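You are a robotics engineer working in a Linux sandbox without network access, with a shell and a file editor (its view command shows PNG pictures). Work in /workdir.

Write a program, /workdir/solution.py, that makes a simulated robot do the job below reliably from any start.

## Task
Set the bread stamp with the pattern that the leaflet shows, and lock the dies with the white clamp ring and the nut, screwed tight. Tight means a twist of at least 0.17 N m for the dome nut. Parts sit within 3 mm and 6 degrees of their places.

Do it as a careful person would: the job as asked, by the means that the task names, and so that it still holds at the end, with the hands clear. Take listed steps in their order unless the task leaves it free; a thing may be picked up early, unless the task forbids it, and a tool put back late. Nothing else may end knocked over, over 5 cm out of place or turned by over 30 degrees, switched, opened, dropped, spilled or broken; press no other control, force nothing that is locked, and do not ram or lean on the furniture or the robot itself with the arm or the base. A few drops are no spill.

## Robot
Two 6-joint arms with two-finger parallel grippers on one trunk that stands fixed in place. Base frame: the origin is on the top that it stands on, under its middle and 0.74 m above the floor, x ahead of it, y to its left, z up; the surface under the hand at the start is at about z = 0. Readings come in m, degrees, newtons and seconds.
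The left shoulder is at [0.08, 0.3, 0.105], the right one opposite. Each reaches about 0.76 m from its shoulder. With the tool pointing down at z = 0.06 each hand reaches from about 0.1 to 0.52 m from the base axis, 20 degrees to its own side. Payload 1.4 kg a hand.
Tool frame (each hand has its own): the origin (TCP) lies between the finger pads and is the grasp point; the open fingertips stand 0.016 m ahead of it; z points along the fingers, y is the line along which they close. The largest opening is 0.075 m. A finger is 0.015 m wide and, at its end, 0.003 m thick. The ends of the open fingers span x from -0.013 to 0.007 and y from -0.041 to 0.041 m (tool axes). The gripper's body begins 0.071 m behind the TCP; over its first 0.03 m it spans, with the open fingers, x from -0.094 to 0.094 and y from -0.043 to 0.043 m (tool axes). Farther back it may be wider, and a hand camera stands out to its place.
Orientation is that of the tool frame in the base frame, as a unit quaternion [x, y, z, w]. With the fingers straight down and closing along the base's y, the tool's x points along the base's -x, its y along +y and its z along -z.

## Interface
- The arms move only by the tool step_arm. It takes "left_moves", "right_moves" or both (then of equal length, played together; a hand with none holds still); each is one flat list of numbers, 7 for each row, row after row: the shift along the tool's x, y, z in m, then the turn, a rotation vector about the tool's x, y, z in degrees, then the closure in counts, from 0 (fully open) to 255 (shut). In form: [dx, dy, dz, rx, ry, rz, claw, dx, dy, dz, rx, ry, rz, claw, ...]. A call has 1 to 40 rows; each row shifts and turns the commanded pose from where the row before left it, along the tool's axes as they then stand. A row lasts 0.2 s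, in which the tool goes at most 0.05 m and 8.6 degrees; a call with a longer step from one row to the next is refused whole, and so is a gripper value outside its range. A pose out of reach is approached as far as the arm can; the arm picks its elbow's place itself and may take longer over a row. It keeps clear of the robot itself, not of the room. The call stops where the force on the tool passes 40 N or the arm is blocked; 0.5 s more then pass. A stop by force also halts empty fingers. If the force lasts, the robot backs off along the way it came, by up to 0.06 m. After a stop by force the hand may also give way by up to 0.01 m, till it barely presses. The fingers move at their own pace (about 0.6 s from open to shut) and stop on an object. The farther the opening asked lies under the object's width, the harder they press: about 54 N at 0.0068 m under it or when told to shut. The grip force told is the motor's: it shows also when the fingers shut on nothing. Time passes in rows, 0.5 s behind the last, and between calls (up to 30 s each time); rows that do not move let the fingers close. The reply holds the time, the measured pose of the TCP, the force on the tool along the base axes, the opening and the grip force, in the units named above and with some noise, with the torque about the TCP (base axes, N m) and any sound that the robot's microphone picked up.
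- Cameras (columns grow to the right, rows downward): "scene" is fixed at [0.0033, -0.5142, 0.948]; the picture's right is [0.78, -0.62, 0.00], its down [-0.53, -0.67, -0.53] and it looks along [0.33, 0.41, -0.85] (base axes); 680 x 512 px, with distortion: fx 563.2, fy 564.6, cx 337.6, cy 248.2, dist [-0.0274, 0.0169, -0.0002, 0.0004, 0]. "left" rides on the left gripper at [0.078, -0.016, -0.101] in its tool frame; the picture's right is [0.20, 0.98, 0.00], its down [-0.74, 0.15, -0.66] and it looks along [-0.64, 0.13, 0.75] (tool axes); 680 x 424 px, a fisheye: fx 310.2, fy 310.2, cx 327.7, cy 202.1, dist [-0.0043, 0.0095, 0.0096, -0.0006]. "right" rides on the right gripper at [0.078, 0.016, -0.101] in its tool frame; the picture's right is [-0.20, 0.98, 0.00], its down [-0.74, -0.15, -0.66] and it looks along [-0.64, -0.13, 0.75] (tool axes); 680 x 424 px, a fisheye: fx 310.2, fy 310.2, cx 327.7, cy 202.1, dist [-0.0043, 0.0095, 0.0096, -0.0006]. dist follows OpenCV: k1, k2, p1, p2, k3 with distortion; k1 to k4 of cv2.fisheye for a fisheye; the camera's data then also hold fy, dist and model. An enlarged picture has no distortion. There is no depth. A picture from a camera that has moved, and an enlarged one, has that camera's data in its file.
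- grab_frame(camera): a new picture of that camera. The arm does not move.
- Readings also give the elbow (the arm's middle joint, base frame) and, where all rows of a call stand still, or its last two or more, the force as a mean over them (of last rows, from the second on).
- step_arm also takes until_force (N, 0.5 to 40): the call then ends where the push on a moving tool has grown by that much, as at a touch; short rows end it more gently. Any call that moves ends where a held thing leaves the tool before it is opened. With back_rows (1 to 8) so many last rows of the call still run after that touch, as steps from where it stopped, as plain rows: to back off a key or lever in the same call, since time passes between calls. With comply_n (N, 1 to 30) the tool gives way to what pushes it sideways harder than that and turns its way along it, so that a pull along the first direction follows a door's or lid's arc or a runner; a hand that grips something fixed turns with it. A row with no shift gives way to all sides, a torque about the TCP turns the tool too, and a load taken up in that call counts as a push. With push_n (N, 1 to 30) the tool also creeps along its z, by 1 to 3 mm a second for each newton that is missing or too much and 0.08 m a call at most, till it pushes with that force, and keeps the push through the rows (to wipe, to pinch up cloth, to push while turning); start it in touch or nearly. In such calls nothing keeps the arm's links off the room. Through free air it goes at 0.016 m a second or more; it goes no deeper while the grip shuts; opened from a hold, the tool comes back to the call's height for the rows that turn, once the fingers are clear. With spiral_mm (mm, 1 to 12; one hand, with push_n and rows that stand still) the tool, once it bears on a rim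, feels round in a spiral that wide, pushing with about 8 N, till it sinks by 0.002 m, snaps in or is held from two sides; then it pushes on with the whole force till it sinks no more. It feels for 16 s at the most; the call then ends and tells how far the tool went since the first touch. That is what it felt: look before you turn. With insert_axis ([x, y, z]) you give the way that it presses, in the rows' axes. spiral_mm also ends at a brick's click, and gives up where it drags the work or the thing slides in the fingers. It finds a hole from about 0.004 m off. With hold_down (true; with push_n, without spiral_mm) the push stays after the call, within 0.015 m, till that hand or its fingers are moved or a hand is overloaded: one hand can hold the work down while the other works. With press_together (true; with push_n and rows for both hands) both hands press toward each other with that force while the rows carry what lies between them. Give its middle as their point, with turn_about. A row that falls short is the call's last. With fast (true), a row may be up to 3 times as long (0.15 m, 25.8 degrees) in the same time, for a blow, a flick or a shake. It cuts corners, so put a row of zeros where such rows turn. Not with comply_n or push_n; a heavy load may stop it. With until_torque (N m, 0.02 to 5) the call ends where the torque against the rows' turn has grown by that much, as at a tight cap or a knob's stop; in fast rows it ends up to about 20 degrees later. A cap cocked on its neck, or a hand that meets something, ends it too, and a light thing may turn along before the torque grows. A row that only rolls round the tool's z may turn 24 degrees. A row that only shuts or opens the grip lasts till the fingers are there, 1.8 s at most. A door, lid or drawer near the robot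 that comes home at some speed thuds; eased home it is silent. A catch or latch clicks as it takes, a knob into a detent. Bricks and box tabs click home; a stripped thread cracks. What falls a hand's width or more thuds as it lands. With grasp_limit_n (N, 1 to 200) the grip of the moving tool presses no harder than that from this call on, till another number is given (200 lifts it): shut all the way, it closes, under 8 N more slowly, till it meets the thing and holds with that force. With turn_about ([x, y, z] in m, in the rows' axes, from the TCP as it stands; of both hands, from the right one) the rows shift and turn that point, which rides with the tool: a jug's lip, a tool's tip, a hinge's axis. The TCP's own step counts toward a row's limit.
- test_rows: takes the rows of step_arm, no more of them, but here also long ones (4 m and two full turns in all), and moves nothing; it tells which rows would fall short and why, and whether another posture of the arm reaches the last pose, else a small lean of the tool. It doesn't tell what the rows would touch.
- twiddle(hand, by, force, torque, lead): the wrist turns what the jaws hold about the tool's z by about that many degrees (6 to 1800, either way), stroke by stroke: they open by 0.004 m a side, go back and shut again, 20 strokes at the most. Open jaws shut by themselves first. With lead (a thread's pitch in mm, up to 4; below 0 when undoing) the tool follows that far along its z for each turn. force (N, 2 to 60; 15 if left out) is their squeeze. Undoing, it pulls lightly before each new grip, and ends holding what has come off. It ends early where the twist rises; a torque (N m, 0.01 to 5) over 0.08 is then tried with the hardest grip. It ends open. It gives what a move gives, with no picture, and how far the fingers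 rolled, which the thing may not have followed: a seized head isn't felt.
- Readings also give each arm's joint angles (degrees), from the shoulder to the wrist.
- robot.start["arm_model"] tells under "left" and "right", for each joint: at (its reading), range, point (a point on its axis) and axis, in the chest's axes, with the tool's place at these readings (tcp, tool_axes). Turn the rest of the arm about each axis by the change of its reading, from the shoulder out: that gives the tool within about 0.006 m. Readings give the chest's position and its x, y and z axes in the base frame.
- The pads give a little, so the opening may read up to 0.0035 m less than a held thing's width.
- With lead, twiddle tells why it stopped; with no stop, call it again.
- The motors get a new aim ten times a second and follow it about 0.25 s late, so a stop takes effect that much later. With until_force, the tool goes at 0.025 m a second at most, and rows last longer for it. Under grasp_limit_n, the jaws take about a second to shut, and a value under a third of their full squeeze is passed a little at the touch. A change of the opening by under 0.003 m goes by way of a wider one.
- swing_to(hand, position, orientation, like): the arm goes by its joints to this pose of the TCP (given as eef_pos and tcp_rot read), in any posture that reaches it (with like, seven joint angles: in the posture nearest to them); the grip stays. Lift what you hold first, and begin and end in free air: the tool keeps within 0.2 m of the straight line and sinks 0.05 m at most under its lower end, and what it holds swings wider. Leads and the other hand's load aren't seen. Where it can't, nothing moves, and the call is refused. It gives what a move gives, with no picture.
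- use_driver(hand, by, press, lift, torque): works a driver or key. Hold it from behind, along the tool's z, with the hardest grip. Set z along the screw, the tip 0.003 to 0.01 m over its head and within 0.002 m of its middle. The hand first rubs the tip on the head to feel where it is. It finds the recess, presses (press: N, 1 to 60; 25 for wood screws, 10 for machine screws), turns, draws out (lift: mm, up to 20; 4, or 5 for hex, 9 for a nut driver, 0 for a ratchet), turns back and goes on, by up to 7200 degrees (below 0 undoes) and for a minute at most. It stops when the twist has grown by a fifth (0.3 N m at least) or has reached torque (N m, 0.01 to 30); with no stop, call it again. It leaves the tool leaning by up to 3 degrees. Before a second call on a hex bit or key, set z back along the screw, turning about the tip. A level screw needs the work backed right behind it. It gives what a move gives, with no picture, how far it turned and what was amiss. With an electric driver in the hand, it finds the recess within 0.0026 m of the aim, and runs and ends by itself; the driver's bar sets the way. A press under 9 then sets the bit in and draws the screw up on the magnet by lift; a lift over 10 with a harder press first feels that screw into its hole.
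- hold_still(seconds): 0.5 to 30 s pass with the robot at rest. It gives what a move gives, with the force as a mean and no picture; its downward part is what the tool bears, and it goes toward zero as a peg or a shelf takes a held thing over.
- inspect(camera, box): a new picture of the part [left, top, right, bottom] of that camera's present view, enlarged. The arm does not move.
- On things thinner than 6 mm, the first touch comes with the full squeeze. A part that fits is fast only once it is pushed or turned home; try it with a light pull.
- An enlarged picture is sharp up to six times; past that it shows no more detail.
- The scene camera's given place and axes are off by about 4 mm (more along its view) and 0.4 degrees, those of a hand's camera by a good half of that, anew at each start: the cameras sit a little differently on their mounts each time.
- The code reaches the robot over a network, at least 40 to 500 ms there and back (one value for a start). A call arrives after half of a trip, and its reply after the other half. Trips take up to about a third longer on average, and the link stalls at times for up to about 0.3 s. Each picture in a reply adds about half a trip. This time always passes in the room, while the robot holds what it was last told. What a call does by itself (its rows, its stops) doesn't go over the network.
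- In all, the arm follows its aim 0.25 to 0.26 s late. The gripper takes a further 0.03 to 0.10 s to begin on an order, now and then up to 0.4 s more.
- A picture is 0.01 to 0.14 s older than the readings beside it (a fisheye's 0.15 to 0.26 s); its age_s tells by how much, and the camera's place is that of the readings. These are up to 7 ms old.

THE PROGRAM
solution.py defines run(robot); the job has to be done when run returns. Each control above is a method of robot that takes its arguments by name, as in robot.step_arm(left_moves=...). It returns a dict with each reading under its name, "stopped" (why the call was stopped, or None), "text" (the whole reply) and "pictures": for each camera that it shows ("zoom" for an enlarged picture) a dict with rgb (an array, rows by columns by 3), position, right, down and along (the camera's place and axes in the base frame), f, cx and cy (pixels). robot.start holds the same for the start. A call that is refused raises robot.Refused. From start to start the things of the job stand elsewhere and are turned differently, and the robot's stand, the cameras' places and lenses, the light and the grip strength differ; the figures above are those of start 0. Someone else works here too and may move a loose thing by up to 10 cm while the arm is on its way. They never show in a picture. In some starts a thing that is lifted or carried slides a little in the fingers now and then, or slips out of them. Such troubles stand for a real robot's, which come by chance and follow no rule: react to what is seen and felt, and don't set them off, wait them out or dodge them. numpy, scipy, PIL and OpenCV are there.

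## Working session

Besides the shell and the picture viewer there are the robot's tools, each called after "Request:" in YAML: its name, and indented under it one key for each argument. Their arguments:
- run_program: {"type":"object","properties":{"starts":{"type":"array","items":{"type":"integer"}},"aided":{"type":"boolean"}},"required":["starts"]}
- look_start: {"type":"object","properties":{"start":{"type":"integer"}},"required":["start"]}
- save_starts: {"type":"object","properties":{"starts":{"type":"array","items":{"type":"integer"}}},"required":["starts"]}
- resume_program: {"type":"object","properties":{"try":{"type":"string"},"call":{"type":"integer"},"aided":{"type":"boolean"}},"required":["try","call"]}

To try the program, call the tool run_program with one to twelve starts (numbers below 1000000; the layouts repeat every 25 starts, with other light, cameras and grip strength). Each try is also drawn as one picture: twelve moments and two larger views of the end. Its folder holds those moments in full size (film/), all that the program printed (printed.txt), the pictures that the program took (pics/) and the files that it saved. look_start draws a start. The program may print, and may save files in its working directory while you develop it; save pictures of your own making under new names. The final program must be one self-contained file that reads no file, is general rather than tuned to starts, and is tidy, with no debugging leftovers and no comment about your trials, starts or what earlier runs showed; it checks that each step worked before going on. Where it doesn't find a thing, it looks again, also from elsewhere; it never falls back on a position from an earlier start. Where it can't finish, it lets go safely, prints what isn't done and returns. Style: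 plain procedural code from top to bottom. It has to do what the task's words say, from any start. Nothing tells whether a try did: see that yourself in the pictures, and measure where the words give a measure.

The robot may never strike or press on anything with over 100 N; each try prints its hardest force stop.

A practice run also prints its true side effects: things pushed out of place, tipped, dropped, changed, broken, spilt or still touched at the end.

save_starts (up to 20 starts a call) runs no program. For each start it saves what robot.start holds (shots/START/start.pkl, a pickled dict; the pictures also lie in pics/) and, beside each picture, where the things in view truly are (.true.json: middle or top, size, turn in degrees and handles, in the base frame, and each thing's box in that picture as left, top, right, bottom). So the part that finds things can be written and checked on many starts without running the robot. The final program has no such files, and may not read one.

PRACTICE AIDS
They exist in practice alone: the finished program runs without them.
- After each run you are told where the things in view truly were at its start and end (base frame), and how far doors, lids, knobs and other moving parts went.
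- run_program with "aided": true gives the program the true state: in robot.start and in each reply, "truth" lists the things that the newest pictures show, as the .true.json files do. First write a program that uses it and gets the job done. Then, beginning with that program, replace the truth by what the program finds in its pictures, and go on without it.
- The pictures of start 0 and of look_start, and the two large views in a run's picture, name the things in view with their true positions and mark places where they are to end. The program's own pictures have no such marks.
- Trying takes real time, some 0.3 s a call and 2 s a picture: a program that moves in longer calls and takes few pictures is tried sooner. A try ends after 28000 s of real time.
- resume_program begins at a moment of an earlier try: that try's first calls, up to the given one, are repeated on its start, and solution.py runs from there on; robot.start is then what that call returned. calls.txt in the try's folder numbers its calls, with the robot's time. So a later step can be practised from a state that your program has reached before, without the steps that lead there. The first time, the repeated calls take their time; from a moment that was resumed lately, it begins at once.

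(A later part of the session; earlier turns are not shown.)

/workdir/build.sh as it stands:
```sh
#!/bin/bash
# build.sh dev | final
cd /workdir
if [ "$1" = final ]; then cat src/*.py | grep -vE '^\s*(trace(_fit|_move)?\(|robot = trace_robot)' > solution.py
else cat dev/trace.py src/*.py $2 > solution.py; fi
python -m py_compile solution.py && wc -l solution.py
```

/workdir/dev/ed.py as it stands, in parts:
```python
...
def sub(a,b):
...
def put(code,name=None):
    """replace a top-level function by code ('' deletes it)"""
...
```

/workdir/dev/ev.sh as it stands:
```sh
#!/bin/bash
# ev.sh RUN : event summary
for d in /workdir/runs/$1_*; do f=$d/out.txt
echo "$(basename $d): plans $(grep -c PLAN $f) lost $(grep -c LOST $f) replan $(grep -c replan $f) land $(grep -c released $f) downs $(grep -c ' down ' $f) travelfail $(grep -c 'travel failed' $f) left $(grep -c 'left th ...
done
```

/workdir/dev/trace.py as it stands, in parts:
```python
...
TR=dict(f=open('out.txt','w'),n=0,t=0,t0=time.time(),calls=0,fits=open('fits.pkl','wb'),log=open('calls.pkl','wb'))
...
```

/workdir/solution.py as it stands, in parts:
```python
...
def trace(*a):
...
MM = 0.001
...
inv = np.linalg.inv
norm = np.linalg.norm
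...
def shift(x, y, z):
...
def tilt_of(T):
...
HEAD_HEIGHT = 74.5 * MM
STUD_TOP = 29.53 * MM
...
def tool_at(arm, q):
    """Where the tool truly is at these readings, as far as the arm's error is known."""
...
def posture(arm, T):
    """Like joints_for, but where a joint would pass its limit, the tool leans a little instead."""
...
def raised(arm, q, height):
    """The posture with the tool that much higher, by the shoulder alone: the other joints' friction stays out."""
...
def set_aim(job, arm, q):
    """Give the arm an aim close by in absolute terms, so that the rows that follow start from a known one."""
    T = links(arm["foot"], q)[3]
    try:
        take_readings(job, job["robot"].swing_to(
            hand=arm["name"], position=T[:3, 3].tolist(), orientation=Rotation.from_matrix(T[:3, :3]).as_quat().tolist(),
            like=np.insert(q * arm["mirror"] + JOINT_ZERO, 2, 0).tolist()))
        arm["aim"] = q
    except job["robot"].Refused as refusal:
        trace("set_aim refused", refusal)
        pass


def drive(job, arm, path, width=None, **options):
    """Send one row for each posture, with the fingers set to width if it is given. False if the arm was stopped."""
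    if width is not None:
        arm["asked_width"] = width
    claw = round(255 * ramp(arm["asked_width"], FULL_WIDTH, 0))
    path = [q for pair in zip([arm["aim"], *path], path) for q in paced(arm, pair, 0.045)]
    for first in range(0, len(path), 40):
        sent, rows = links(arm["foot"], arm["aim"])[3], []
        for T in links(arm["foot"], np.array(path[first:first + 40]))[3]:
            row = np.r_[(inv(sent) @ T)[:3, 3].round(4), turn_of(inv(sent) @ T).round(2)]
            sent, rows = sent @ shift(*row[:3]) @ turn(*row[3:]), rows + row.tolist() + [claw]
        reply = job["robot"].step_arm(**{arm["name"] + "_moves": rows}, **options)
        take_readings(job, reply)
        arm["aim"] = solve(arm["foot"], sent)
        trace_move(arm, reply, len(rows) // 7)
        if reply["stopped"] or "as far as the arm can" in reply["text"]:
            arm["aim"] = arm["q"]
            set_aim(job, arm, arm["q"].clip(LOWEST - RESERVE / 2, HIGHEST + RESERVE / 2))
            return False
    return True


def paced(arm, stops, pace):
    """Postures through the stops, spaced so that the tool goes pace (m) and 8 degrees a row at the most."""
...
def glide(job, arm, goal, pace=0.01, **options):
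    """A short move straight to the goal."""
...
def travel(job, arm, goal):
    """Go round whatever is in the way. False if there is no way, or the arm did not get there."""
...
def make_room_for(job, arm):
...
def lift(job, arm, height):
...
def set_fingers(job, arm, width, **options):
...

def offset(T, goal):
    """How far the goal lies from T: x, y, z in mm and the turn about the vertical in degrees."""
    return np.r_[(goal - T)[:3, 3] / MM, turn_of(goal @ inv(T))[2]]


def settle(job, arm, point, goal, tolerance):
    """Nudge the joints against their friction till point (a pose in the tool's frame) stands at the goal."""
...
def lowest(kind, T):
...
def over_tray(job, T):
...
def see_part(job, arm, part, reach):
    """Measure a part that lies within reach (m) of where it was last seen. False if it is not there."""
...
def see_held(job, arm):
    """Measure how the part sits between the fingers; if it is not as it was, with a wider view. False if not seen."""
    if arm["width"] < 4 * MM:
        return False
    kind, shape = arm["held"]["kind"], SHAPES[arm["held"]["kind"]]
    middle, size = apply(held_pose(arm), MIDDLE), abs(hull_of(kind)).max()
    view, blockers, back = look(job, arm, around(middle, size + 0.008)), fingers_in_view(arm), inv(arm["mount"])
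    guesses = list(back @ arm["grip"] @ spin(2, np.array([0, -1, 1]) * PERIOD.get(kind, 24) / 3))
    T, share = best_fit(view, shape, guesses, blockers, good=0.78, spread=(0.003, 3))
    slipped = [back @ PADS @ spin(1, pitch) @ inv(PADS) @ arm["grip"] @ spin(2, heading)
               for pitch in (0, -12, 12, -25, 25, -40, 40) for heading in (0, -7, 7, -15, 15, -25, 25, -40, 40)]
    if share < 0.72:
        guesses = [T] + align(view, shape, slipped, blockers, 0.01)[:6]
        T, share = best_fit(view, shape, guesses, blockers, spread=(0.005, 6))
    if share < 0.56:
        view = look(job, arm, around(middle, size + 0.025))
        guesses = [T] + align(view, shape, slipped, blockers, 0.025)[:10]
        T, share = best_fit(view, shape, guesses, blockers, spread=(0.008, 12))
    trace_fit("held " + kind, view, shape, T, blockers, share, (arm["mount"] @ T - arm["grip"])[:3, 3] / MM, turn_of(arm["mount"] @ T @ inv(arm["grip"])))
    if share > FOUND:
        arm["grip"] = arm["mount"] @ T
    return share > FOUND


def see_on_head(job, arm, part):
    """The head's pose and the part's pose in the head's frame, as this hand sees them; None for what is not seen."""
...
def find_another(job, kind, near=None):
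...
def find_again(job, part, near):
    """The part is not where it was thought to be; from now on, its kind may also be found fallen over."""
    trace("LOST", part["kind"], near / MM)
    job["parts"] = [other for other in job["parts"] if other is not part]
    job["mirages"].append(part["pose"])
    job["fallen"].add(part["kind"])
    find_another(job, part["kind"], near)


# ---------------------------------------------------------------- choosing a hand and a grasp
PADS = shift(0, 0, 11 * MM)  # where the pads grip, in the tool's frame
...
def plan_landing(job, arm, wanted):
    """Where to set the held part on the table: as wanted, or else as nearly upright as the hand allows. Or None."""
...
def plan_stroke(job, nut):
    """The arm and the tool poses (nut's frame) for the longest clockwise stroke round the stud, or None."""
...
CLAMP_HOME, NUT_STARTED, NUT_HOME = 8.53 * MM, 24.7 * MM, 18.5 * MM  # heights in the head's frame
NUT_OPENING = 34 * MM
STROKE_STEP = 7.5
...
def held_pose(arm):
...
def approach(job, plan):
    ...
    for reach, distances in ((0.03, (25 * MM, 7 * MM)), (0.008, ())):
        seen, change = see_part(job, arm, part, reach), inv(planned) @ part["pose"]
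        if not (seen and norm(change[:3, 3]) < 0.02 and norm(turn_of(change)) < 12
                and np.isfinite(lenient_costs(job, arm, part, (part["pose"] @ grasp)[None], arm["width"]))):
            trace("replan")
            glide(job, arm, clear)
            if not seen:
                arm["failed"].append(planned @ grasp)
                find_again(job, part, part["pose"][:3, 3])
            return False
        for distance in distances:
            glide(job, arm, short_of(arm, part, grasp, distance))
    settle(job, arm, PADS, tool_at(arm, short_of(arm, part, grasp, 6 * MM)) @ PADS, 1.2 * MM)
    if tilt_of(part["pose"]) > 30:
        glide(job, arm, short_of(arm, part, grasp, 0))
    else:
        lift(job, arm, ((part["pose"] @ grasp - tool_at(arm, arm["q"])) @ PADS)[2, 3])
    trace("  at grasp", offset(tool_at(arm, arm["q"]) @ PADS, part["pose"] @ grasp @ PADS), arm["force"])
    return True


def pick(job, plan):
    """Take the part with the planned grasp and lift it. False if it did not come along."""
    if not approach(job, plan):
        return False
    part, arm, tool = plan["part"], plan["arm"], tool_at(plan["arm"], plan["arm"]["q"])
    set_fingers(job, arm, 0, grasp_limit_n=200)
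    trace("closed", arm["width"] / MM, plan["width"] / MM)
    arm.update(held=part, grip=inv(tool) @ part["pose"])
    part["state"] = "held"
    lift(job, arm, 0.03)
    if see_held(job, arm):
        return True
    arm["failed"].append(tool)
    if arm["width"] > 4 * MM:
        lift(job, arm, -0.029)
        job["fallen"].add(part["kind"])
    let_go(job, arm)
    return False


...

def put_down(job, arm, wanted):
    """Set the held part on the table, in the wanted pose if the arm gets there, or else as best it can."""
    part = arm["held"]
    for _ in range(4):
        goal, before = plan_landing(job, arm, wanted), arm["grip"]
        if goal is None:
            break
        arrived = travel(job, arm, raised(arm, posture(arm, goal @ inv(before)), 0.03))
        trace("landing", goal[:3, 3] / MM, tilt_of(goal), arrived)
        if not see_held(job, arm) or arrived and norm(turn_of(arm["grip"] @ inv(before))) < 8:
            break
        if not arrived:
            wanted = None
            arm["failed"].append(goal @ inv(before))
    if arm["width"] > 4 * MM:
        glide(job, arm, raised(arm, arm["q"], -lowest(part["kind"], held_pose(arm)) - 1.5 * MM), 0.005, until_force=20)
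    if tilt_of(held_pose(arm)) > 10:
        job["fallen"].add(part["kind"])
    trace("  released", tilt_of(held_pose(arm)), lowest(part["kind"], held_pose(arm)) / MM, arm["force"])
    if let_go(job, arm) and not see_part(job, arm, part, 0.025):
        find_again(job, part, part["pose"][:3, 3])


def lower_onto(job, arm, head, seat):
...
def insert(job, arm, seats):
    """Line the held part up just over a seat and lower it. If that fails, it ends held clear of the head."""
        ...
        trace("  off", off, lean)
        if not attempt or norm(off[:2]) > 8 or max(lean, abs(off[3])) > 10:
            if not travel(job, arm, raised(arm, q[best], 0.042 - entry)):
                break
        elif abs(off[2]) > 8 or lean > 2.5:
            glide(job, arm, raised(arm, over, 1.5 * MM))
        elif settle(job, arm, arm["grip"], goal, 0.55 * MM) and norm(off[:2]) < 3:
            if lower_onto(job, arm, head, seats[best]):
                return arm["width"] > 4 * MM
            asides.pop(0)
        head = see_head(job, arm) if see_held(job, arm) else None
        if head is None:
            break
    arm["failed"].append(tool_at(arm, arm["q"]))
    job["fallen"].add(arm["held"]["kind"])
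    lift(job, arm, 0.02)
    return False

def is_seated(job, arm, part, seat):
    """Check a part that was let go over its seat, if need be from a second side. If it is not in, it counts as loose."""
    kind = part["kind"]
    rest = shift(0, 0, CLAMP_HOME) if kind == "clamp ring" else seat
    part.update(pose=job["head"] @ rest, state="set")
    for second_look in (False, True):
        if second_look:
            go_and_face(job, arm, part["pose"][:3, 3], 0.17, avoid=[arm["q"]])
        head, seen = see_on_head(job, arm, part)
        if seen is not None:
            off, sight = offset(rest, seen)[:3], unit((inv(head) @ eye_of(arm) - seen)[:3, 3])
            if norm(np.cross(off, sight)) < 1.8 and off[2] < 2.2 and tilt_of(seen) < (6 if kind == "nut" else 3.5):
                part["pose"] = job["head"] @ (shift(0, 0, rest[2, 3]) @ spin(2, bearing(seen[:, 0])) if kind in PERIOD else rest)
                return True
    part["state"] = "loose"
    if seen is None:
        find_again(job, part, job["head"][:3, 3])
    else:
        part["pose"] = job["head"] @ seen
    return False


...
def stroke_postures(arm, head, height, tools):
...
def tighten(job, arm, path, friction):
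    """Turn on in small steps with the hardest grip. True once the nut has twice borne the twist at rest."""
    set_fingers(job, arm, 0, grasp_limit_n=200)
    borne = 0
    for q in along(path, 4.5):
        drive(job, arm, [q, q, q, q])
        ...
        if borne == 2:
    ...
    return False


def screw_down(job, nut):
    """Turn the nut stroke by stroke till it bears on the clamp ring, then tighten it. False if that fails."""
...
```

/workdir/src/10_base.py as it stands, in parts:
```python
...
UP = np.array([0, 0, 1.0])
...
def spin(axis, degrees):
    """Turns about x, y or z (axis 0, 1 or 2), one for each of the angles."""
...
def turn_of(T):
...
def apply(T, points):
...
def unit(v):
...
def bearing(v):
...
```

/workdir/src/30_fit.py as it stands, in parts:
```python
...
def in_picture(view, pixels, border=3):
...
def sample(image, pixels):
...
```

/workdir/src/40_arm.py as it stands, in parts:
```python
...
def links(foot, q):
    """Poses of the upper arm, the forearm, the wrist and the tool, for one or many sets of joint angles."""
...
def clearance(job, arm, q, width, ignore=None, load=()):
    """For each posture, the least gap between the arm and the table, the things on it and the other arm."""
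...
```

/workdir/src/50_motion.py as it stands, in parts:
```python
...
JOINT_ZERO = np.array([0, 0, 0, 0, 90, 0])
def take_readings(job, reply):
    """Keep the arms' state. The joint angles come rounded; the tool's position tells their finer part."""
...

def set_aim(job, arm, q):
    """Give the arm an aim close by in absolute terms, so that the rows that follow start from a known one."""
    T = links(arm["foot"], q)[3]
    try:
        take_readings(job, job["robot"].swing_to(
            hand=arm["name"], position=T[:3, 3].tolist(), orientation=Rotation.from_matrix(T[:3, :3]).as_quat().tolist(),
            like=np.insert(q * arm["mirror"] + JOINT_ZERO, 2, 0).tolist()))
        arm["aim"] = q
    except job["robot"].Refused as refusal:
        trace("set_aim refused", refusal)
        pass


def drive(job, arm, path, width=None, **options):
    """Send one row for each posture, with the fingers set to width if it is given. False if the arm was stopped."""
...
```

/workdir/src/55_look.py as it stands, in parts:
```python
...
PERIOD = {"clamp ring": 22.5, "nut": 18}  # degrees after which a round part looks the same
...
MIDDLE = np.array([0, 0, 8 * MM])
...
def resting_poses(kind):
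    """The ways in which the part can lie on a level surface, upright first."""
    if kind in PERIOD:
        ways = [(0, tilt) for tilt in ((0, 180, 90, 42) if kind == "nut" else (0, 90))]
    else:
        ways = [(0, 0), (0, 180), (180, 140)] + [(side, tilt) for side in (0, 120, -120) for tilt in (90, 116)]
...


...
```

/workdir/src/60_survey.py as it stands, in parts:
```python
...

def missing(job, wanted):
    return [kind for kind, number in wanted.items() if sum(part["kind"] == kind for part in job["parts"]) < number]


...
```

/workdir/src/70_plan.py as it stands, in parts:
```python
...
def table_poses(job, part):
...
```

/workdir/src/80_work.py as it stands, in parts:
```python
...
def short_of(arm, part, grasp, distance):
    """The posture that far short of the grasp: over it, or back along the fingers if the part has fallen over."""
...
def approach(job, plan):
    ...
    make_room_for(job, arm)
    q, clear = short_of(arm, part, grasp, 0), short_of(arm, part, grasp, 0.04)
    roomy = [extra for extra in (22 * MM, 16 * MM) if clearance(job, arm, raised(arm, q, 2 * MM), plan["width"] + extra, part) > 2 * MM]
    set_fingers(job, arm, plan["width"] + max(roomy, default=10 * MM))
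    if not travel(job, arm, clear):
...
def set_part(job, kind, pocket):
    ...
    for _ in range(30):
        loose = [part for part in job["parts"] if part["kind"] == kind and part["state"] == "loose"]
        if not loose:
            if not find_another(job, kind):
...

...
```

```bash
cd /workdir/dev && cat > /tmp/e.py <<'EOF'
from ed import *
put('''
def let_go(job, arm, opening):
    arm["held"].update(pose=held_pose(arm), state="loose")
    arm["held"] = None
    set_fingers(job, arm, arm["width"] + opening)
    lift(job, arm, 0.04)


def leave(job, arm):
    """Let go of the part, if the fingers still have it, and find out how it lies."""
    part, gone = arm["held"], is_empty(arm)
    let_go(job, arm, 12 * MM)
    if gone or not see_part(job, arm, part, 0.025):
        find_again(job, part)
''')
put('''
def put_down(job, arm, wanted):
    """Set the held part on the table, in the wanted pose if the arm gets there, or else as best it can."""
    kind = arm["held"]["kind"]
    for _ in range(4):
        goal, before = None if is_empty(arm) else plan_landing(job, arm, wanted), arm["grip"]
        if goal is None:
            break
        arrived = travel(job, arm, raised(arm, posture(arm, goal @ inv(before)), 0.03))
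        trace("landing", goal[:3, 3] / MM, tilt_of(goal), arrived)
        see_held(job, arm)
        if not arrived:
            wanted = None
            arm["failed"].append(goal @ inv(before))
        elif tilt_of(inv(before) @ arm["grip"]) < 8:
            break
    if not is_empty(arm):
        glide(job, arm, raised(arm, arm["q"], -lowest(kind, held_pose(arm)) - 1.5 * MM), 0.005, until_force=20)
    if tilt_of(held_pose(arm)) > 10:
        job["fallen"].add(kind)
    trace("  released", tilt_of(held_pose(arm)), lowest(kind, held_pose(arm)) / MM, arm["force"])
    leave(job, arm)
''')
sub('''    if arm["width"] > 4 * MM:
        lift(job, arm, -0.029)
        job["fallen"].add(part["kind"])
    let_go(job, arm)''','''    job["fallen"].add(part["kind"])
    if not is_empty(arm):
        lift(job, arm, -0.029)
    leave(job, arm)''')
sub('''                return arm["width"] > 4 * MM
''','''                return True
''')
sub('''    if arm["width"] < 4 * MM:
        return False
    kind, shape''','''    if is_empty(arm):
        return False
    kind, shape''')
sub('''def offset(T, goal):''','''def is_empty(arm):
    return arm["width"] < 4 * MM


def offset(T, goal):''')
put('''
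def find_again(job, part):
    """The part is not where it was thought to be; from now on, its kind may also be found fallen over."""
    near = np.r_[part["pose"][:2, 3], HEAD_HEIGHT * over_tray(job, part["pose"])]
    trace("LOST", part["kind"], near / MM)
    job["parts"] = [other for other in job["parts"] if other is not part]
    job["mirages"].append(part["pose"])
    job["fallen"].add(part["kind"])
    find_another(job, part["kind"], near)
''')
sub('''                find_again(job, part, part["pose"][:3, 3])
            return False''','''                find_again(job, part)
            return False''')
sub('find_again(job, part, job["head"][:3, 3])','find_again(job, part)')
sub('''            find_again(job, part, part["pose"][:3, 3])
        elif pick(job, plan):
            if plan["direct"] and insert(job, arm, seats):
                if let_go(job, arm, 7 * MM) and is_seated(job, arm, part, seats[0]):
                    return part
            elif arm["width"] > 4 * MM:
                put_down(job, arm, plan["stop"])
            else:
                let_go(job, arm)
''','''            find_again(job, part)
        elif pick(job, plan):
            lowered = plan["direct"] and insert(job, arm, seats)
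            if lowered or is_empty(arm) and norm((held_pose(arm) - job["head"] @ seats[0])[:2, 3]) < 0.01:
                let_go(job, arm, 7 * MM)
                if is_seated(job, arm, part, seats[0]):
                    return part
            else:
                put_down(job, arm, plan["stop"])
''')
put('''
def surround_nut(job, arm, nut, tools):
    """Look at the nut and centre the open fingers on it. Returns the postures of a stroke, or None."""
    head, seen = see_on_head(job, arm, nut)
    if seen is None or norm(seen[:2, 3]) > 3 * MM:
        return None
    height = np.clip(seen[2, 3], NUT_HOME, STUD_TOP)
    nut["pose"] = job["head"] @ shift(0, 0, height)
    path = stroke_postures(arm, head, height, tools)
    glide(job, arm, path[0])
    settle(job, arm, PADS, tool_at(arm, path[0]) @ PADS, 1.6 * MM)
    return path


def screw_down(job, nut):
    """Turn the nut stroke by stroke till it bears on the clamp ring, then tighten it. False if that fails."""
    choice = plan_stroke(job, nut)
    if choice is None:
        return False
    arm, tools = choice
    trace("STROKE", arm["name"], len(tools), 180 - tilt_of(tools[0]))
    make_room_for(job, arm)
    set_fingers(job, arm, NUT_OPENING)
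    if not travel(job, arm, raised(arm, posture(arm, job["head"] @ shift(0, 0, NUT_STARTED) @ tools[0]), 0.03)):
        return False
    surround_nut(job, arm, nut, tools)
    drag, stalls, tight, turned = [], 0, False, 0
    while not tight and stalls < 4 and turned < 10 * 360:
        path = surround_nut(job, arm, nut, tools)
        if path is None:
            break
        at_home = stalls and nut["pose"][2, 3] < HEAD_HEIGHT + NUT_HOME + (1 + stalls / 2) * MM
        set_fingers(job, arm, 0, grasp_limit_n=200 if at_home else 20)
        if arm["width"] < 18 * MM:
            break
        if at_home:
            tight = tighten(job, arm, path, np.clip(np.median(drag or [0.1]), 0.03, 0.25))
        else:
            stalls = 0 if drive(job, arm, path[1:], until_torque=0.13) else stalls + 1
            drag += [arm["moment"][2]] * (not stalls)
        done = np.argmin(abs(path - arm["q"]).max(1))
        turned += max(done * STROKE_STEP, 60)
        trace("  stroke", turned, (nut["pose"][2, 3] - HEAD_HEIGHT) / MM, stalls, arm["width"] / MM, arm["force"], arm["moment"] * 100)
        set_fingers(job, arm, NUT_OPENING)
        if not tight:
            drive(job, arm, paced(arm, [arm["aim"], *path[done::-1]], 0.03))
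            set_aim(job, arm, path[0])
    lift(job, arm, 0.04)
    set_fingers(job, arm, NUT_OPENING)
    return tight
''','screw_down')
sub('''    """Turn on in small steps with the hardest grip. True once the nut has twice borne the twist at rest."""
    set_fingers(job, arm, 0, grasp_limit_n=200)
''','''    """Turn on in small steps. True once the nut has twice borne the twist at rest."""
''')
sub('''    except job["robot"].Refused as refusal:
        trace("set_aim refused", refusal)
        pass
''','''    except job["robot"].Refused:
        trace("set_aim refused")
        return
    arm["aim"] = q
''')
sub('''tolist()))
        arm["aim"] = q
''','''tolist()))
''')
EOF
PYTHONPATH=. python /tmp/e.py; cd ..; ./build.sh final; python -m pyflakes solution.py 2>&1 | head; awk 'length>120{print FILENAME":"FNR": "length}' solution.py | wc -l; awk 'length>120' solution.py; grep -n 'width"\] [<>]' solution.py; grep -h " stroke " runs/019*/out.txt | awk '{print $7}' | sort -n | uniq -c | head -5
```

```text
1781 solution.py
python3.13: No module named pyflakes
14
                 / (cv2.matchTemplate(free, m, cv2.TM_CCORR) + 0.15 * m.sum() + 1) for m, rest in ((inside, 0), (band, 0.5))]
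            gaps[near] = np.minimum(gaps[near], np.where(rough[near] > 0, np.maximum(fine, rough[near]), fine) - radii[near])
            hand=arm["name"], position=T[:3, 3].tolist(), orientation=Rotation.from_matrix(T[:3, :3]).as_quat().tolist(),
    rows = np.r_[0, np.cumsum(np.maximum(norm(steps[:, :3, 3], axis=1) / pace, norm(turn_of(steps), axis=1) / 8) + 1e-9)]
        effect = np.array([offset(here, tool_at(arm, arm["q"] + step) @ point) / 0.1 for step in np.diag(0.1 * willing)]).T
    others = [old for old in arm["sightings"] if abs(old[0] - arm["q"]).max() > 4 or norm((old[2] - place)[:3, 3]) > 0.02]
        maps.append(cv2.blur(np.dstack([free, coloured * free, pale * free, pale * pale * free]).astype(np.float32), (2, 2)))
        if in_picture(view, pixels).all() and sample(view["open"], pixels).min() > 0.5 and 2 * max(shares) - sum(shares) > 0.6:
            taken = [apply(part["pose"], MIDDLE) for part in job["parts"] if part["state"] == "loose" and part["kind"] == kind]
    styles += [(8.5 if kind == "nut" else tip, lean, sway) for lean in (-45, -50, -54, -58) for sway in range(-20, 21, 10)]
    level_poses, axis = np.array([wanted] * (wanted is not None) + table_poses(job, part)), unit(np.cross(UP, tool[:3, 2]))
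    roomy = [extra for extra in (22 * MM, 16 * MM) if clearance(job, arm, raised(arm, q, 2 * MM), plan["width"] + extra, part) > 2 * MM]
    """Check a part that was let go over its seat, if need be from a second side. If it is not in, it counts as loose."""
                part["pose"] = job["head"] @ (shift(0, 0, rest[2, 3]) @ spin(2, bearing(seen[:, 0])) if kind in PERIOD else rest)
690:    return arm["width"] < 4 * MM
947:    if arm["asked_width"] < FULL_WIDTH:
1696:        if arm["width"] < 18 * MM:
      4 0.0
      1 21.2
      1 21.4
      4 21.5
      2 21.6
```

```bash
cd /workdir/dev && cat > /tmp/e.py <<'EOF'
from ed import *
sub('''        if arm["width"] < 18 * MM:
            break
''','''        if arm["width"] < 18 * MM:
            set_fingers(job, arm, arm["width"] + 6 * MM)
            break
''')
sub('''    lift(job, arm, 0.04)
    set_fingers(job, arm, NUT_OPENING)
    return tight''','''    lift(job, arm, 0.04)
    return tight''')
sub('''                 / (cv2.matchTemplate(free, m, cv2.TM_CCORR) + 0.15 * m.sum() + 1) for m, rest in ((inside, 0), (band, 0.5))]''',
'''                 / (cv2.matchTemplate(free, m, cv2.TM_CCORR) + 0.15 * m.sum() + 1)
                 for m, rest in ((inside, 0), (band, 0.5))]''')
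sub('''            gaps[near] = np.minimum(gaps[near], np.where(rough[near] > 0, np.maximum(fine, rough[near]), fine) - radii[near])''',
'''            fine = np.where(rough[near] > 0, np.maximum(fine, rough[near]), fine)
            gaps[near] = np.minimum(gaps[near], fine - radii[near])''')
put('''
def set_aim(job, arm, q):
    """Give the arm an aim close by in absolute terms, so that the rows that follow start from a known one."""
    T = links(arm["foot"], q)[3]
    try:
        reply = job["robot"].swing_to(hand=arm["name"], position=T[:3, 3].tolist(),
                                      orientation=Rotation.from_matrix(T[:3, :3]).as_quat().tolist(),
                                      like=np.insert(q * arm["mirror"] + JOINT_ZERO, 2, 0).tolist())
    except job["robot"].Refused:
        trace("set_aim refused")
        return
    take_readings(job, reply)
    arm["aim"] = q
''')
sub('''    rows = np.r_[0, np.cumsum(np.maximum(norm(steps[:, :3, 3], axis=1) / pace, norm(turn_of(steps), axis=1) / 8) + 1e-9)]
''','''    lengths = np.maximum(norm(steps[:, :3, 3], axis=1) / pace, norm(turn_of(steps), axis=1) / 8)
    rows = np.r_[0, np.cumsum(lengths + 1e-9)]
''')
sub('''        effect = np.array([offset(here, tool_at(arm, arm["q"] + step) @ point) / 0.1 for step in np.diag(0.1 * willing)]).T
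''','''        nudged = tool_at(arm, arm["q"] + np.diag(0.1 * willing)) @ point
        effect = np.array([offset(here, T) / 0.1 for T in nudged]).T
''')
sub('''    others = [old for old in arm["sightings"] if abs(''','''    others = [old for old in arm["sightings"]
              if abs(''')
sub('''        maps.append(cv2.blur(np.dstack([free, coloured * free, pale * free, pale * pale * free]).astype(np.float32), (2, 2)))
''','''        layer = np.dstack([free, coloured * free, pale * free, pale * pale * free])
        maps.append(cv2.blur(layer.astype(np.float32), (2, 2)))
''')
sub('''        if in_picture(view, pixels).all() and sample(view["open"], pixels).min() > 0.5 and 2 * max(shares) - sum(shares) > 0.6:
''','''        in_sight = in_picture(view, pixels).all() and sample(view["open"], pixels).min() > 0.5
        if in_sight and 2 * max(shares) - sum(shares) > 0.6:
''')
sub('''            taken = [apply(part["pose"], MIDDLE) for part in job["parts"] if part["state"] == "loose" and part["kind"] == kind]
''','''            taken = [apply(part["pose"], MIDDLE) for part in loose_parts(job, kind)]
''')
sub('''def missing(job, wanted):''','''def loose_parts(job, kind):
    return [part for part in job["parts"] if part["kind"] == kind and part["state"] == "loose"]


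def missing(job, wanted):''')
sub('''        loose = [part for part in job["parts"] if part["kind"] == kind and part["state"] == "loose"]
''','''        loose = loose_parts(job, kind)
''')
sub('''    styles += [(8.5 if kind == "nut" else tip, lean, sway) for lean in''','''    styles += [(8.5 if kind == "nut" else tip, lean, sway)
               for lean in''')
sub('''    level_poses, axis = np.array([wanted] * (wanted is not None) + table_poses(job, part)), unit(np.cross(UP, tool[:3, 2]))
''','''    level_poses = np.array([wanted] * (wanted is not None) + table_poses(job, part))
    axis = unit(np.cross(UP, tool[:3, 2]))
''')
sub('''    q, clear = short_of(arm, part, grasp, 0), short_of(arm, part, grasp, 0.04)
    roomy = [extra for extra in (22 * MM, 16 * MM) if clearance(job, arm, raised(arm, q, 2 * MM), plan["width"] + extra, part) > 2 * MM]
''','''    close, clear = (short_of(arm, part, grasp, distance) for distance in (2 * MM, 0.04))
    roomy = [extra for extra in (22 * MM, 16 * MM) if clearance(job, arm, close, plan["width"] + extra, part) > 2 * MM]
''')
sub('''"""Check a part that was let go over its seat, if need be from a second side. If it is not in, it counts as loose."""''',
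'''"""Check a part that was let go over its seat, if need be from two sides. If it is not in, it counts as loose."""''')
sub('''                part["pose"] = job["head"] @ (shift(0, 0, rest[2, 3]) @ spin(2, bearing(seen[:, 0])) if kind in PERIOD else rest)
''','''                if kind in PERIOD:
                    part["pose"] = job["head"] @ shift(0, 0, rest[2, 3]) @ spin(2, bearing(seen[:, 0]))
''')
EOF
PYTHONPATH=. python /tmp/e.py
cat > eB.py <<'EOF'


# ---- dev experiment: emulated slips
_drive=drive
SL=dict(rng=None,n=0,on=True)
def drive(job,arm,path,width=None,**o):
    if arm['held'] is not None and width is None and arm['width']>.004 and len(path)>3 and SL['n']<4:
        SL['rng']=SL['rng'] or np.random.default_rng(int(job['head'][0,3]*1e7))
        if SL['rng'].uniform()<(.16 if len(path)>9 else .07)*(2 if arm['held']['kind'] in PERIOD else 1):
            SL['n']+=1; k=int(SL['rng'].integers(2,len(path)))
            _drive(job,arm,path[:k],**o)
            trace('SLIP',arm['held']['kind'],k,len(path),held_pose(arm)[:3,3]/MM,'r',norm((held_pose(arm)-job['head'])[:2,3])/MM)
            _drive(job,arm,path[k:k+2],arm['width']+.009)
            _drive(job,arm,list(path[k+2:k+5]) or [arm['aim']],0)
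            return False
    return _drive(job,arm,path,width,**o)
_screw=screw_down
def screw_down(job,nut):
    return _screw(job,nut) if TR['t']<560 else True
EOF
cd ..; ./build.sh dev dev/eB.py
```

```text
1880 solution.py
```

Request:
run_program:
  starts: [105,209,200,207,211,212,214,215,217,218,220,222]

```text
start 105: the program ran to its end; ended at 706 s after 465 calls; force stops 0; side effects: none; picture: runs/020_start105/film.png
truly, at the start (base frame, m): ring die middle [0.368, 0.287, 0.01], turned 130.0 degrees; leaf die middle [0.446, 0.136, 0.01], turned 176.0 degrees; sun die middle [0.342, -0.165, 0.01], turned -151.0 degrees; sun die middle [0.222, -0.099, 0.01], turned 151.0 degrees; leaf die middle [0.457, -0.309, 0.01], turned 55.0 degrees; ring die middle [0.41, -0.14, 0.01], turned -112.0 degrees; clamp ring middle [0.312, -0.011, 0.005], turned 140.0 degrees; dome nut middle [0.762, -0.339, 0.01], turned 103.0 degrees; stamp head middle [0.467, -0.057, 0.054], turned -45.0 degrees; block die middle [0.391, 0.057, 0.01], turned -155.0 degrees; block die middle [0.652, -0.185, 0.01], turned 155.0 degrees; stamp leaflet middle [0.663, 0.129, 0.133], turned -46.0 degrees
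truly, at the end (base frame, m): ring die middle [0.459, -0.087, 0.084], turned -105.0 degrees; leaf die middle [0.444, -0.035, 0.084], turned 135.0 degrees; sun die middle [0.497, -0.048, 0.084], turned 15.0 degrees; sun die middle [0.436, -0.065, 0.084], turned -165.0 degrees; leaf die middle [0.488, -0.079, 0.084], turned -45.0 degrees; ring die middle [0.474, -0.027, 0.084], turned 74.0 degrees; clamp ring middle [0.467, -0.056, 0.088], turned -12.0 degrees; dome nut middle [0.466, -0.057, 0.109], turned -126.0 degrees; block die middle [0.391, 0.057, 0.01], turned -155.0 degrees; stamp head middle [0.466, -0.057, 0.054], turned -45.0 degrees
The dies are set and locked, and the nut is tight.

start 209: the program ran to its end; ended at 784 s after 545 calls; force stops 0; side effects: none; picture: runs/020_start209/film.png
truly, at the start (base frame, m): ring die middle [0.481, 0.07, 0.01], turned 73.0 degrees; leaf die middle [0.294, -0.064, 0.01], turned 172.0 degrees; sun die middle [0.559, -0.145, 0.01], turned 101.0 degrees; sun die middle [0.428, 0.15, 0.01], turned 38.0 degrees; leaf die middle [0.433, -0.302, 0.01], turned 166.0 degrees; ring die middle [0.417, -0.175, 0.01], turned -9.0 degrees; clamp ring middle [0.35, 0.299, 0.005], turned -152.0 degrees; dome nut middle [0.476, -0.258, 0.01], turned -146.0 degrees; stamp head middle [0.467, -0.057, 0.054], turned -45.0 degrees; block die middle [0.391, 0.057, 0.01], turned -155.0 degrees; block die middle [0.652, -0.185, 0.01], turned 155.0 degrees; stamp leaflet middle [0.671, 0.117, 0.133], turned -48.0 degrees
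truly, at the end (base frame, m): ring die middle [0.458, -0.087, 0.084], turned -105.0 degrees; leaf die middle [0.445, -0.035, 0.084], turned 135.0 degrees; sun die middle [0.497, -0.049, 0.084], turned 15.0 degrees; sun die middle [0.437, -0.065, 0.084], turned -165.0 degrees; leaf die middle [0.489, -0.079, 0.084], turned -45.0 degrees; ring die middle [0.475, -0.027, 0.084], turned 75.0 degrees; clamp ring middle [0.467, -0.057, 0.088], turned 12.0 degrees; dome nut middle [0.467, -0.057, 0.109], turned 77.0 degrees; block die middle [0.391, 0.057, 0.01], turned -155.0 degrees; stamp head middle [0.467, -0.057, 0.054], turned -45.0 degrees
The dies are set and locked, and the nut is tight.

start 200: the program ran to its end; ended at 2183 s after 1573 calls; force stops 0; side effects: none; picture: runs/020_start200/film.png
truly, at the start (base frame, m): ring die middle [0.566, 0.007, 0.01], turned -100.0 degrees; leaf die middle [0.568, -0.099, 0.01], turned -116.0 degrees; sun die middle [0.352, -0.216, 0.01], turned -81.0 degrees; sun die middle [0.531, 0.196, 0.01], turned -155.0 degrees; leaf die middle [0.461, -0.466, 0.01], turned -128.0 degrees; ring die middle [0.406, -0.321, 0.01], turned -22.0 degrees; clamp ring middle [0.297, 0.221, 0.005], turned 136.0 degrees; dome nut middle [0.235, -0.27, 0.01], turned 54.0 degrees; block die middle [0.481, -0.342, 0.01], turned 110.0 degrees; stamp head middle [0.44, -0.12, 0.054], turned -90.0 degrees; block die middle [0.467, 0.014, 0.01], turned 160.0 degrees; stamp leaflet middle [0.729, -0.12, 0.133], turned -90.0 degrees
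truly, at the end (base frame, m): ring die middle [0.413, -0.136, 0.084], turned -150.0 degrees; leaf die middle [0.44, -0.089, 0.084], turned 90.0 degrees; sun die middle [0.466, -0.135, 0.084], turned -30.0 degrees; sun die middle [0.413, -0.104, 0.084], turned 150.0 degrees; leaf die middle [0.439, -0.15, 0.084], turned -90.0 degrees; ring die middle [0.466, -0.104, 0.084], turned 30.0 degrees; clamp ring middle [0.41, -0.074, 0.017], turned 140.0 degrees; dome nut middle [0.235, -0.27, 0.01], turned 54.0 degrees; stamp head middle [0.44, -0.12, 0.054], turned -90.0 degrees; block die middle [0.481, -0.342, 0.01], turned 110.0 degrees; block die middle [0.467, 0.014, 0.01], turned 160.0 degrees
Not done: not set: clamp ring, nut.

start 207: the program ran to its end; ended at 621 s after 466 calls; force stops 0; side effects: none; picture: runs/020_start207/film.png
truly, at the start (base frame, m): ring die middle [0.497, 0.149, 0.01], turned -89.0 degrees; leaf die middle [0.487, 0.077, 0.01], turned -108.0 degrees; sun die middle [0.424, -0.095, 0.01], turned 128.0 degrees; sun die middle [0.066, 0.104, 0.01], turned 84.0 degrees; leaf die middle [0.729, 0.088, 0.01], turned -9.0 degrees; ring die middle [0.4, 0.205, 0.01], turned 105.0 degrees; clamp ring middle [0.141, 0.146, 0.005], turned 59.0 degrees; dome nut middle [0.64, 0.032, 0.01], turned 162.0 degrees; stamp leaflet middle [0.37, 0.379, 0.133], turned 0.0 degrees; stamp head middle [0.37, 0.09, 0.054], turned 0.0 degrees; block die middle [0.236, 0.117, 0.01], turned -110.0 degrees; block die middle [0.592, 0.131, 0.01], turned -160.0 degrees
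truly, at the end (base frame, m): ring die middle [0.385, 0.063, 0.084], turned -60.0 degrees; leaf die middle [0.401, 0.09, 0.084], turned 0.0 degrees; sun die middle [0.354, 0.063, 0.084], turned -120.0 degrees; sun die middle [0.385, 0.117, 0.084], turned 60.0 degrees; leaf die middle [0.339, 0.09, 0.084], turned 180.0 degrees; ring die middle [0.354, 0.117, 0.084], turned 120.0 degrees; clamp ring middle [0.37, 0.09, 0.088], turned 102.0 degrees; dome nut middle [0.37, 0.09, 0.109], turned 163.0 degrees; stamp leaflet middle [0.37, 0.379, 0.133], turned 0.0 degrees; block die middle [0.236, 0.117, 0.01], turned -110.0 degrees; stamp head middle [0.37, 0.09, 0.054], turned 0.0 degrees; block die middle [0.592, 0.131, 0.01], turned -160.0 degrees
The dies are set and locked, and the nut is tight.

start 211: the program ran to its end; ended at 747 s after 546 calls; force stops 0; side effects: none; picture: runs/020_start211/film.png
truly, at the start (base frame, m): ring die middle [0.376, 0.194, 0.01], turned -32.0 degrees; leaf die middle [0.467, 0.203, 0.01], turned -96.0 degrees; sun die middle [0.508, -0.44, 0.01], turned 135.0 degrees; sun die middle [0.441, 0.017, 0.01], turned 155.0 degrees; leaf die middle [0.389, -0.512, 0.01], turned -148.0 degrees; ring die middle [0.427, -0.264, 0.01], turned 148.0 degrees; clamp ring middle [0.265, 0.225, 0.005], turned 162.0 degrees; dome nut middle [0.301, -0.308, 0.01], turned -109.0 degrees; block die middle [0.381, -0.342, 0.01], turned 110.0 degrees; stamp head middle [0.34, -0.12, 0.054], turned -90.0 degrees; stamp leaflet middle [0.625, -0.09, 0.133], turned -90.0 degrees; block die middle [0.367, 0.014, 0.01], turned 160.0 degrees
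truly, at the end (base frame, m): ring die middle [0.312, -0.135, 0.084], turned -153.0 degrees; leaf die middle [0.341, -0.089, 0.084], turned 87.0 degrees; sun die middle [0.313, -0.103, 0.084], turned 147.0 degrees; sun die middle [0.367, -0.137, 0.084], turned -32.0 degrees; leaf die middle [0.339, -0.152, 0.084], turned -92.0 degrees; ring die middle [0.368, -0.105, 0.084], turned 27.0 degrees; clamp ring middle [0.34, -0.121, 0.088], turned 164.0 degrees; dome nut middle [0.34, -0.12, 0.103], turned -123.0 degrees; block die middle [0.381, -0.342, 0.01], turned 110.0 degrees; stamp head middle [0.34, -0.12, 0.054], turned -91.0 degrees; block die middle [0.367, 0.014, 0.01], turned 160.0 degrees; stamp leaflet middle [0.625, -0.09, 0.133], turned -90.0 degrees
The dies are set and locked, and the nut is tight.

start 212: the program ran to its end; ended at 873 s after 560 calls; force stops 0; side effects: none; picture: runs/020_start212/film.png
truly, at the start (base frame, m): ring die middle [0.467, 0.204, 0.01], turned -84.0 degrees; leaf die middle [0.277, -0.179, 0.01], turned 106.0 degrees; sun die middle [0.42, 0.135, 0.01], turned 151.0 degrees; sun die middle [0.291, 0.181, 0.01], turned -144.0 degrees; leaf die middle [0.354, -0.212, 0.01], turned 13.0 degrees; ring die middle [0.343, -0.43, 0.01], turned -84.0 degrees; clamp ring middle [0.152, 0.042, 0.005], turned -157.0 degrees; dome nut middle [0.511, -0.285, 0.01], turned 135.0 degrees; block die middle [0.431, -0.292, 0.01], turned 110.0 degrees; stamp head middle [0.39, -0.07, 0.054], turned -90.0 degrees; block die middle [0.417, 0.064, 0.01], turned 160.0 degrees; stamp leaflet middle [0.65, -0.027, 0.133], turned -83.0 degrees
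truly, at the end (base frame, m): ring die middle [0.363, -0.087, 0.084], turned -150.0 degrees; leaf die middle [0.389, -0.04, 0.084], turned 90.0 degrees; sun die middle [0.416, -0.087, 0.084], turned -30.0 degrees; sun die middle [0.362, -0.055, 0.084], turned 150.0 degrees; leaf die middle [0.39, -0.102, 0.084], turned -90.0 degrees; ring die middle [0.416, -0.055, 0.084], turned 30.0 degrees; clamp ring middle [0.389, -0.071, 0.088], turned 162.0 degrees; dome nut middle [0.39, -0.07, 0.109], turned -119.0 degrees; block die middle [0.431, -0.292, 0.01], turned 110.0 degrees; stamp head middle [0.39, -0.07, 0.054], turned -90.0 degrees; block die middle [0.419, 0.064, 0.01], turned 161.0 degrees
The dies are set and locked, and the nut is tight.

start 214: the program ran to its end; ended at 781 s after 579 calls; force stops 0; side effects: none; picture: runs/020_start214/film.png
truly, at the start (base frame, m): ring die middle [0.281, -0.003, 0.01], turned 31.0 degrees; leaf die middle [0.284, 0.346, 0.01], turned 19.0 degrees; sun die middle [0.285, -0.197, 0.01], turned 100.0 degrees; sun die middle [0.189, -0.015, 0.01], turned 3.0 degrees; leaf die middle [0.326, -0.281, 0.01], turned -42.0 degrees; ring die middle [0.497, -0.208, 0.01], turned -24.0 degrees; clamp ring middle [0.506, 0.023, 0.005], turned -94.0 degrees; dome nut middle [0.383, -0.44, 0.01], turned 121.0 degrees; block die middle [0.431, -0.292, 0.01], turned 110.0 degrees; stamp head middle [0.39, -0.07, 0.054], turned -90.0 degrees; block die middle [0.417, 0.064, 0.01], turned 160.0 degrees; stamp leaflet middle [0.657, -0.065, 0.133], turned -90.0 degrees
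truly, at the end (base frame, m): ring die middle [0.418, -0.055, 0.084], turned 27.0 degrees; leaf die middle [0.391, -0.038, 0.084], turned 87.0 degrees; sun die middle [0.363, -0.053, 0.084], turned 147.0 degrees; sun die middle [0.417, -0.087, 0.084], turned -32.0 degrees; leaf die middle [0.389, -0.102, 0.084], turned -92.0 degrees; ring die middle [0.362, -0.085, 0.084], turned -153.0 degrees; clamp ring middle [0.39, -0.07, 0.088], turned -122.0 degrees; dome nut middle [0.39, -0.07, 0.103], turned 104.0 degrees; block die middle [0.431, -0.292, 0.01], turned 110.0 degrees; stamp head middle [0.39, -0.07, 0.054], turned -91.0 degrees; block die middle [0.417, 0.064, 0.01], turned 160.0 degrees
The dies are set and locked, and the nut is tight.

start 215: the program ran to its end; ended at 826 s after 579 calls; force stops 0; side effects: none; picture: runs/020_start215/film.png
truly, at the start (base frame, m): ring die middle [0.562, 0.037, 0.01], turned 111.0 degrees; leaf die middle [0.237, -0.02, 0.01], turned -122.0 degrees; sun die middle [0.287, -0.428, 0.01], turned 85.0 degrees; sun die middle [0.666, 0.124, 0.01], turned 167.0 degrees; leaf die middle [0.434, -0.539, 0.01], turned -27.0 degrees; ring die middle [0.301, -0.16, 0.01], turned -124.0 degrees; clamp ring middle [0.44, 0.177, 0.005], turned -32.0 degrees; dome nut middle [0.527, -0.269, 0.01], turned 166.0 degrees; block die middle [0.481, -0.342, 0.01], turned 110.0 degrees; stamp head middle [0.44, -0.12, 0.054], turned -90.0 degrees; stamp leaflet middle [0.701, -0.246, 0.133], turned -92.0 degrees; block die middle [0.467, 0.014, 0.01], turned 160.0 degrees
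truly, at the end (base frame, m): ring die middle [0.412, -0.135, 0.084], turned -153.0 degrees; leaf die middle [0.439, -0.152, 0.084], turned -93.0 degrees; sun die middle [0.413, -0.103, 0.084], turned 147.0 degrees; sun die middle [0.467, -0.137, 0.084], turned -33.0 degrees; leaf die middle [0.441, -0.088, 0.084], turned 87.0 degrees; ring die middle [0.468, -0.105, 0.084], turned 27.0 degrees; clamp ring middle [0.44, -0.12, 0.088], turned -4.0 degrees; dome nut middle [0.44, -0.12, 0.103], turned 128.0 degrees; stamp head middle [0.44, -0.12, 0.054], turned -92.0 degrees; block die middle [0.481, -0.342, 0.01], turned 110.0 degrees; block die middle [0.467, 0.014, 0.01], turned 160.0 degrees
The dies are set and locked, and the nut is tight.

start 217: the program ran to its end; ended at 634 s after 468 calls; force stops 0; side effects: none; picture: runs/020_start217/film.png
truly, at the start (base frame, m): ring die middle [0.286, 0.159, 0.01], turned -1.0 degrees; leaf die middle [0.214, 0.187, 0.01], turned 53.0 degrees; sun die middle [0.442, -0.253, 0.01], turned 10.0 degrees; sun die middle [0.241, 0.034, 0.01], turned 91.0 degrees; leaf die middle [0.246, -0.114, 0.01], turned 131.0 degrees; ring die middle [0.602, -0.341, 0.01], turned -165.0 degrees; clamp ring middle [0.373, 0.108, 0.005], turned -28.0 degrees; dome nut middle [0.291, -0.165, 0.01], turned -100.0 degrees; block die middle [0.582, -0.185, 0.01], turned 155.0 degrees; stamp head middle [0.396, -0.057, 0.054], turned -45.0 degrees; block die middle [0.32, 0.057, 0.01], turned -155.0 degrees; stamp leaflet middle [0.589, 0.142, 0.133], turned -46.0 degrees
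truly, at the end (base frame, m): ring die middle [0.405, -0.026, 0.084], turned 72.0 degrees; leaf die middle [0.374, -0.033, 0.084], turned 132.0 degrees; sun die middle [0.427, -0.05, 0.084], turned 13.0 degrees; sun die middle [0.365, -0.064, 0.084], turned -168.0 degrees; leaf die middle [0.417, -0.08, 0.084], turned -47.0 degrees; ring die middle [0.386, -0.087, 0.084], turned -107.0 degrees; clamp ring middle [0.396, -0.057, 0.088], turned -56.0 degrees; dome nut middle [0.396, -0.057, 0.103], turned -139.0 degrees; stamp head middle [0.396, -0.057, 0.054], turned -47.0 degrees; block die middle [0.32, 0.057, 0.01], turned -155.0 degrees; stamp leaflet middle [0.589, 0.142, 0.133], turned -46.0 degrees; block die middle [0.582, -0.185, 0.01], turned 155.0 degrees
The dies are set and locked, and the nut is tight.

start 218: the program ran to its end; ended at 687 s after 425 calls; force stops 0; side effects: none; picture: runs/020_start218/film.png
truly, at the start (base frame, m): ring die middle [0.217, 0.146, 0.01], turned 87.0 degrees; leaf die middle [0.297, -0.057, 0.01], turned -97.0 degrees; sun die middle [0.321, -0.154, 0.01], turned -124.0 degrees; sun die middle [0.409, 0.165, 0.01], turned -75.0 degrees; leaf die middle [0.239, -0.284, 0.01], turned -170.0 degrees; ring die middle [0.419, -0.21, 0.01], turned 96.0 degrees; clamp ring middle [0.392, 0.248, 0.005], turned -72.0 degrees; dome nut middle [0.539, -0.186, 0.01], turned 156.0 degrees; block die middle [0.481, -0.292, 0.01], turned 110.0 degrees; stamp head middle [0.44, -0.07, 0.054], turned -90.0 degrees; block die middle [0.467, 0.064, 0.01], turned 160.0 degrees; stamp leaflet middle [0.669, -0.022, 0.133], turned -90.0 degrees
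truly, at the end (base frame, m): ring die middle [0.413, -0.087, 0.084], turned -148.0 degrees; leaf die middle [0.439, -0.038, 0.084], turned 92.0 degrees; sun die middle [0.467, -0.085, 0.084], turned -29.0 degrees; sun die middle [0.412, -0.056, 0.084], turned 151.0 degrees; leaf die middle [0.44, -0.101, 0.084], turned -89.0 degrees; ring die middle [0.466, -0.053, 0.084], turned 31.0 degrees; clamp ring middle [0.44, -0.07, 0.088], turned -78.0 degrees; dome nut middle [0.44, -0.07, 0.109], turned 169.0 degrees; block die middle [0.481, -0.292, 0.01], turned 110.0 degrees; stamp head middle [0.44, -0.07, 0.054], turned -89.0 degrees; block die middle [0.467, 0.064, 0.01], turned 160.0 degrees
The dies are set and locked, and the nut is tight.

start 220: the program ran to its end; ended at 668 s after 490 calls; force stops 0; side effects: none; picture: runs/020_start220/film.png
truly, at the start (base frame, m): ring die middle [0.453, 0.275, 0.01], turned -113.0 degrees; leaf die middle [0.214, -0.017, 0.01], turned 2.0 degrees; sun die middle [0.412, -0.22, 0.01], turned -13.0 degrees; sun die middle [0.482, 0.194, 0.01], turned 62.0 degrees; leaf die middle [0.303, -0.123, 0.01], turned -50.0 degrees; ring die middle [0.343, -0.278, 0.01], turned -160.0 degrees; clamp ring middle [0.302, 0.157, 0.005], turned 153.0 degrees; dome nut middle [0.42, -0.124, 0.01], turned -89.0 degrees; block die middle [0.481, -0.242, 0.01], turned 110.0 degrees; block die middle [0.467, 0.114, 0.01], turned 160.0 degrees; stamp head middle [0.44, -0.02, 0.054], turned -90.0 degrees; stamp leaflet middle [0.702, 0.093, 0.133], turned -83.0 degrees
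truly, at the end (base frame, m): ring die middle [0.412, -0.035, 0.084], turned -152.0 degrees; leaf die middle [0.439, -0.052, 0.084], turned -92.0 degrees; sun die middle [0.467, -0.037, 0.084], turned -32.0 degrees; sun die middle [0.413, -0.003, 0.084], turned 148.0 degrees; leaf die middle [0.441, 0.012, 0.084], turned 87.0 degrees; ring die middle [0.468, -0.005, 0.084], turned 27.0 degrees; clamp ring middle [0.439, -0.02, 0.088], turned -86.0 degrees; dome nut middle [0.44, -0.02, 0.103], turned -171.0 degrees; block die middle [0.481, -0.242, 0.01], turned 110.0 degrees; block die middle [0.467, 0.114, 0.01], turned 160.0 degrees; stamp head middle [0.44, -0.02, 0.054], turned -91.0 degrees
The dies are set and locked, and the nut is tight.

start 222: the program ran to its end; ended at 773 s after 575 calls; force stops 0; side effects: none; picture: runs/020_start222/film.png
truly, at the start (base frame, m): ring die middle [0.383, 0.15, 0.01], turned 18.0 degrees; leaf die middle [0.282, -0.024, 0.01], turned -127.0 degrees; sun die middle [0.32, -0.144, 0.01], turned -141.0 degrees; sun die middle [0.55, 0.248, 0.01], turned -171.0 degrees; leaf die middle [0.317, -0.366, 0.01], turned 116.0 degrees; ring die middle [0.313, -0.209, 0.01], turned -89.0 degrees; clamp ring middle [0.47, 0.214, 0.005], turned 118.0 degrees; dome nut middle [0.542, -0.203, 0.01], turned 66.0 degrees; block die middle [0.481, -0.292, 0.01], turned 110.0 degrees; stamp head middle [0.44, -0.07, 0.054], turned -90.0 degrees; block die middle [0.467, 0.064, 0.01], turned 160.0 degrees; stamp leaflet middle [0.701, -0.168, 0.133], turned -92.0 degrees
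truly, at the end (base frame, m): ring die middle [0.412, -0.085, 0.084], turned -153.0 degrees; leaf die middle [0.439, -0.102, 0.084], turned -92.0 degrees; sun die middle [0.467, -0.087, 0.084], turned -32.0 degrees; sun die middle [0.413, -0.053, 0.084], turned 148.0 degrees; leaf die middle [0.441, -0.038, 0.084], turned 87.0 degrees; ring die middle [0.468, -0.055, 0.084], turned 28.0 degrees; clamp ring middle [0.44, -0.07, 0.088], turned 41.0 degrees; dome nut middle [0.44, -0.07, 0.103], turned 26.0 degrees; block die middle [0.481, -0.292, 0.01], turned 110.0 degrees; stamp head middle [0.44, -0.07, 0.054], turned -91.0 degrees; block die middle [0.467, 0.064, 0.01], turned 160.0 degrees
The dies are set and locked, and the nut is tight.
```

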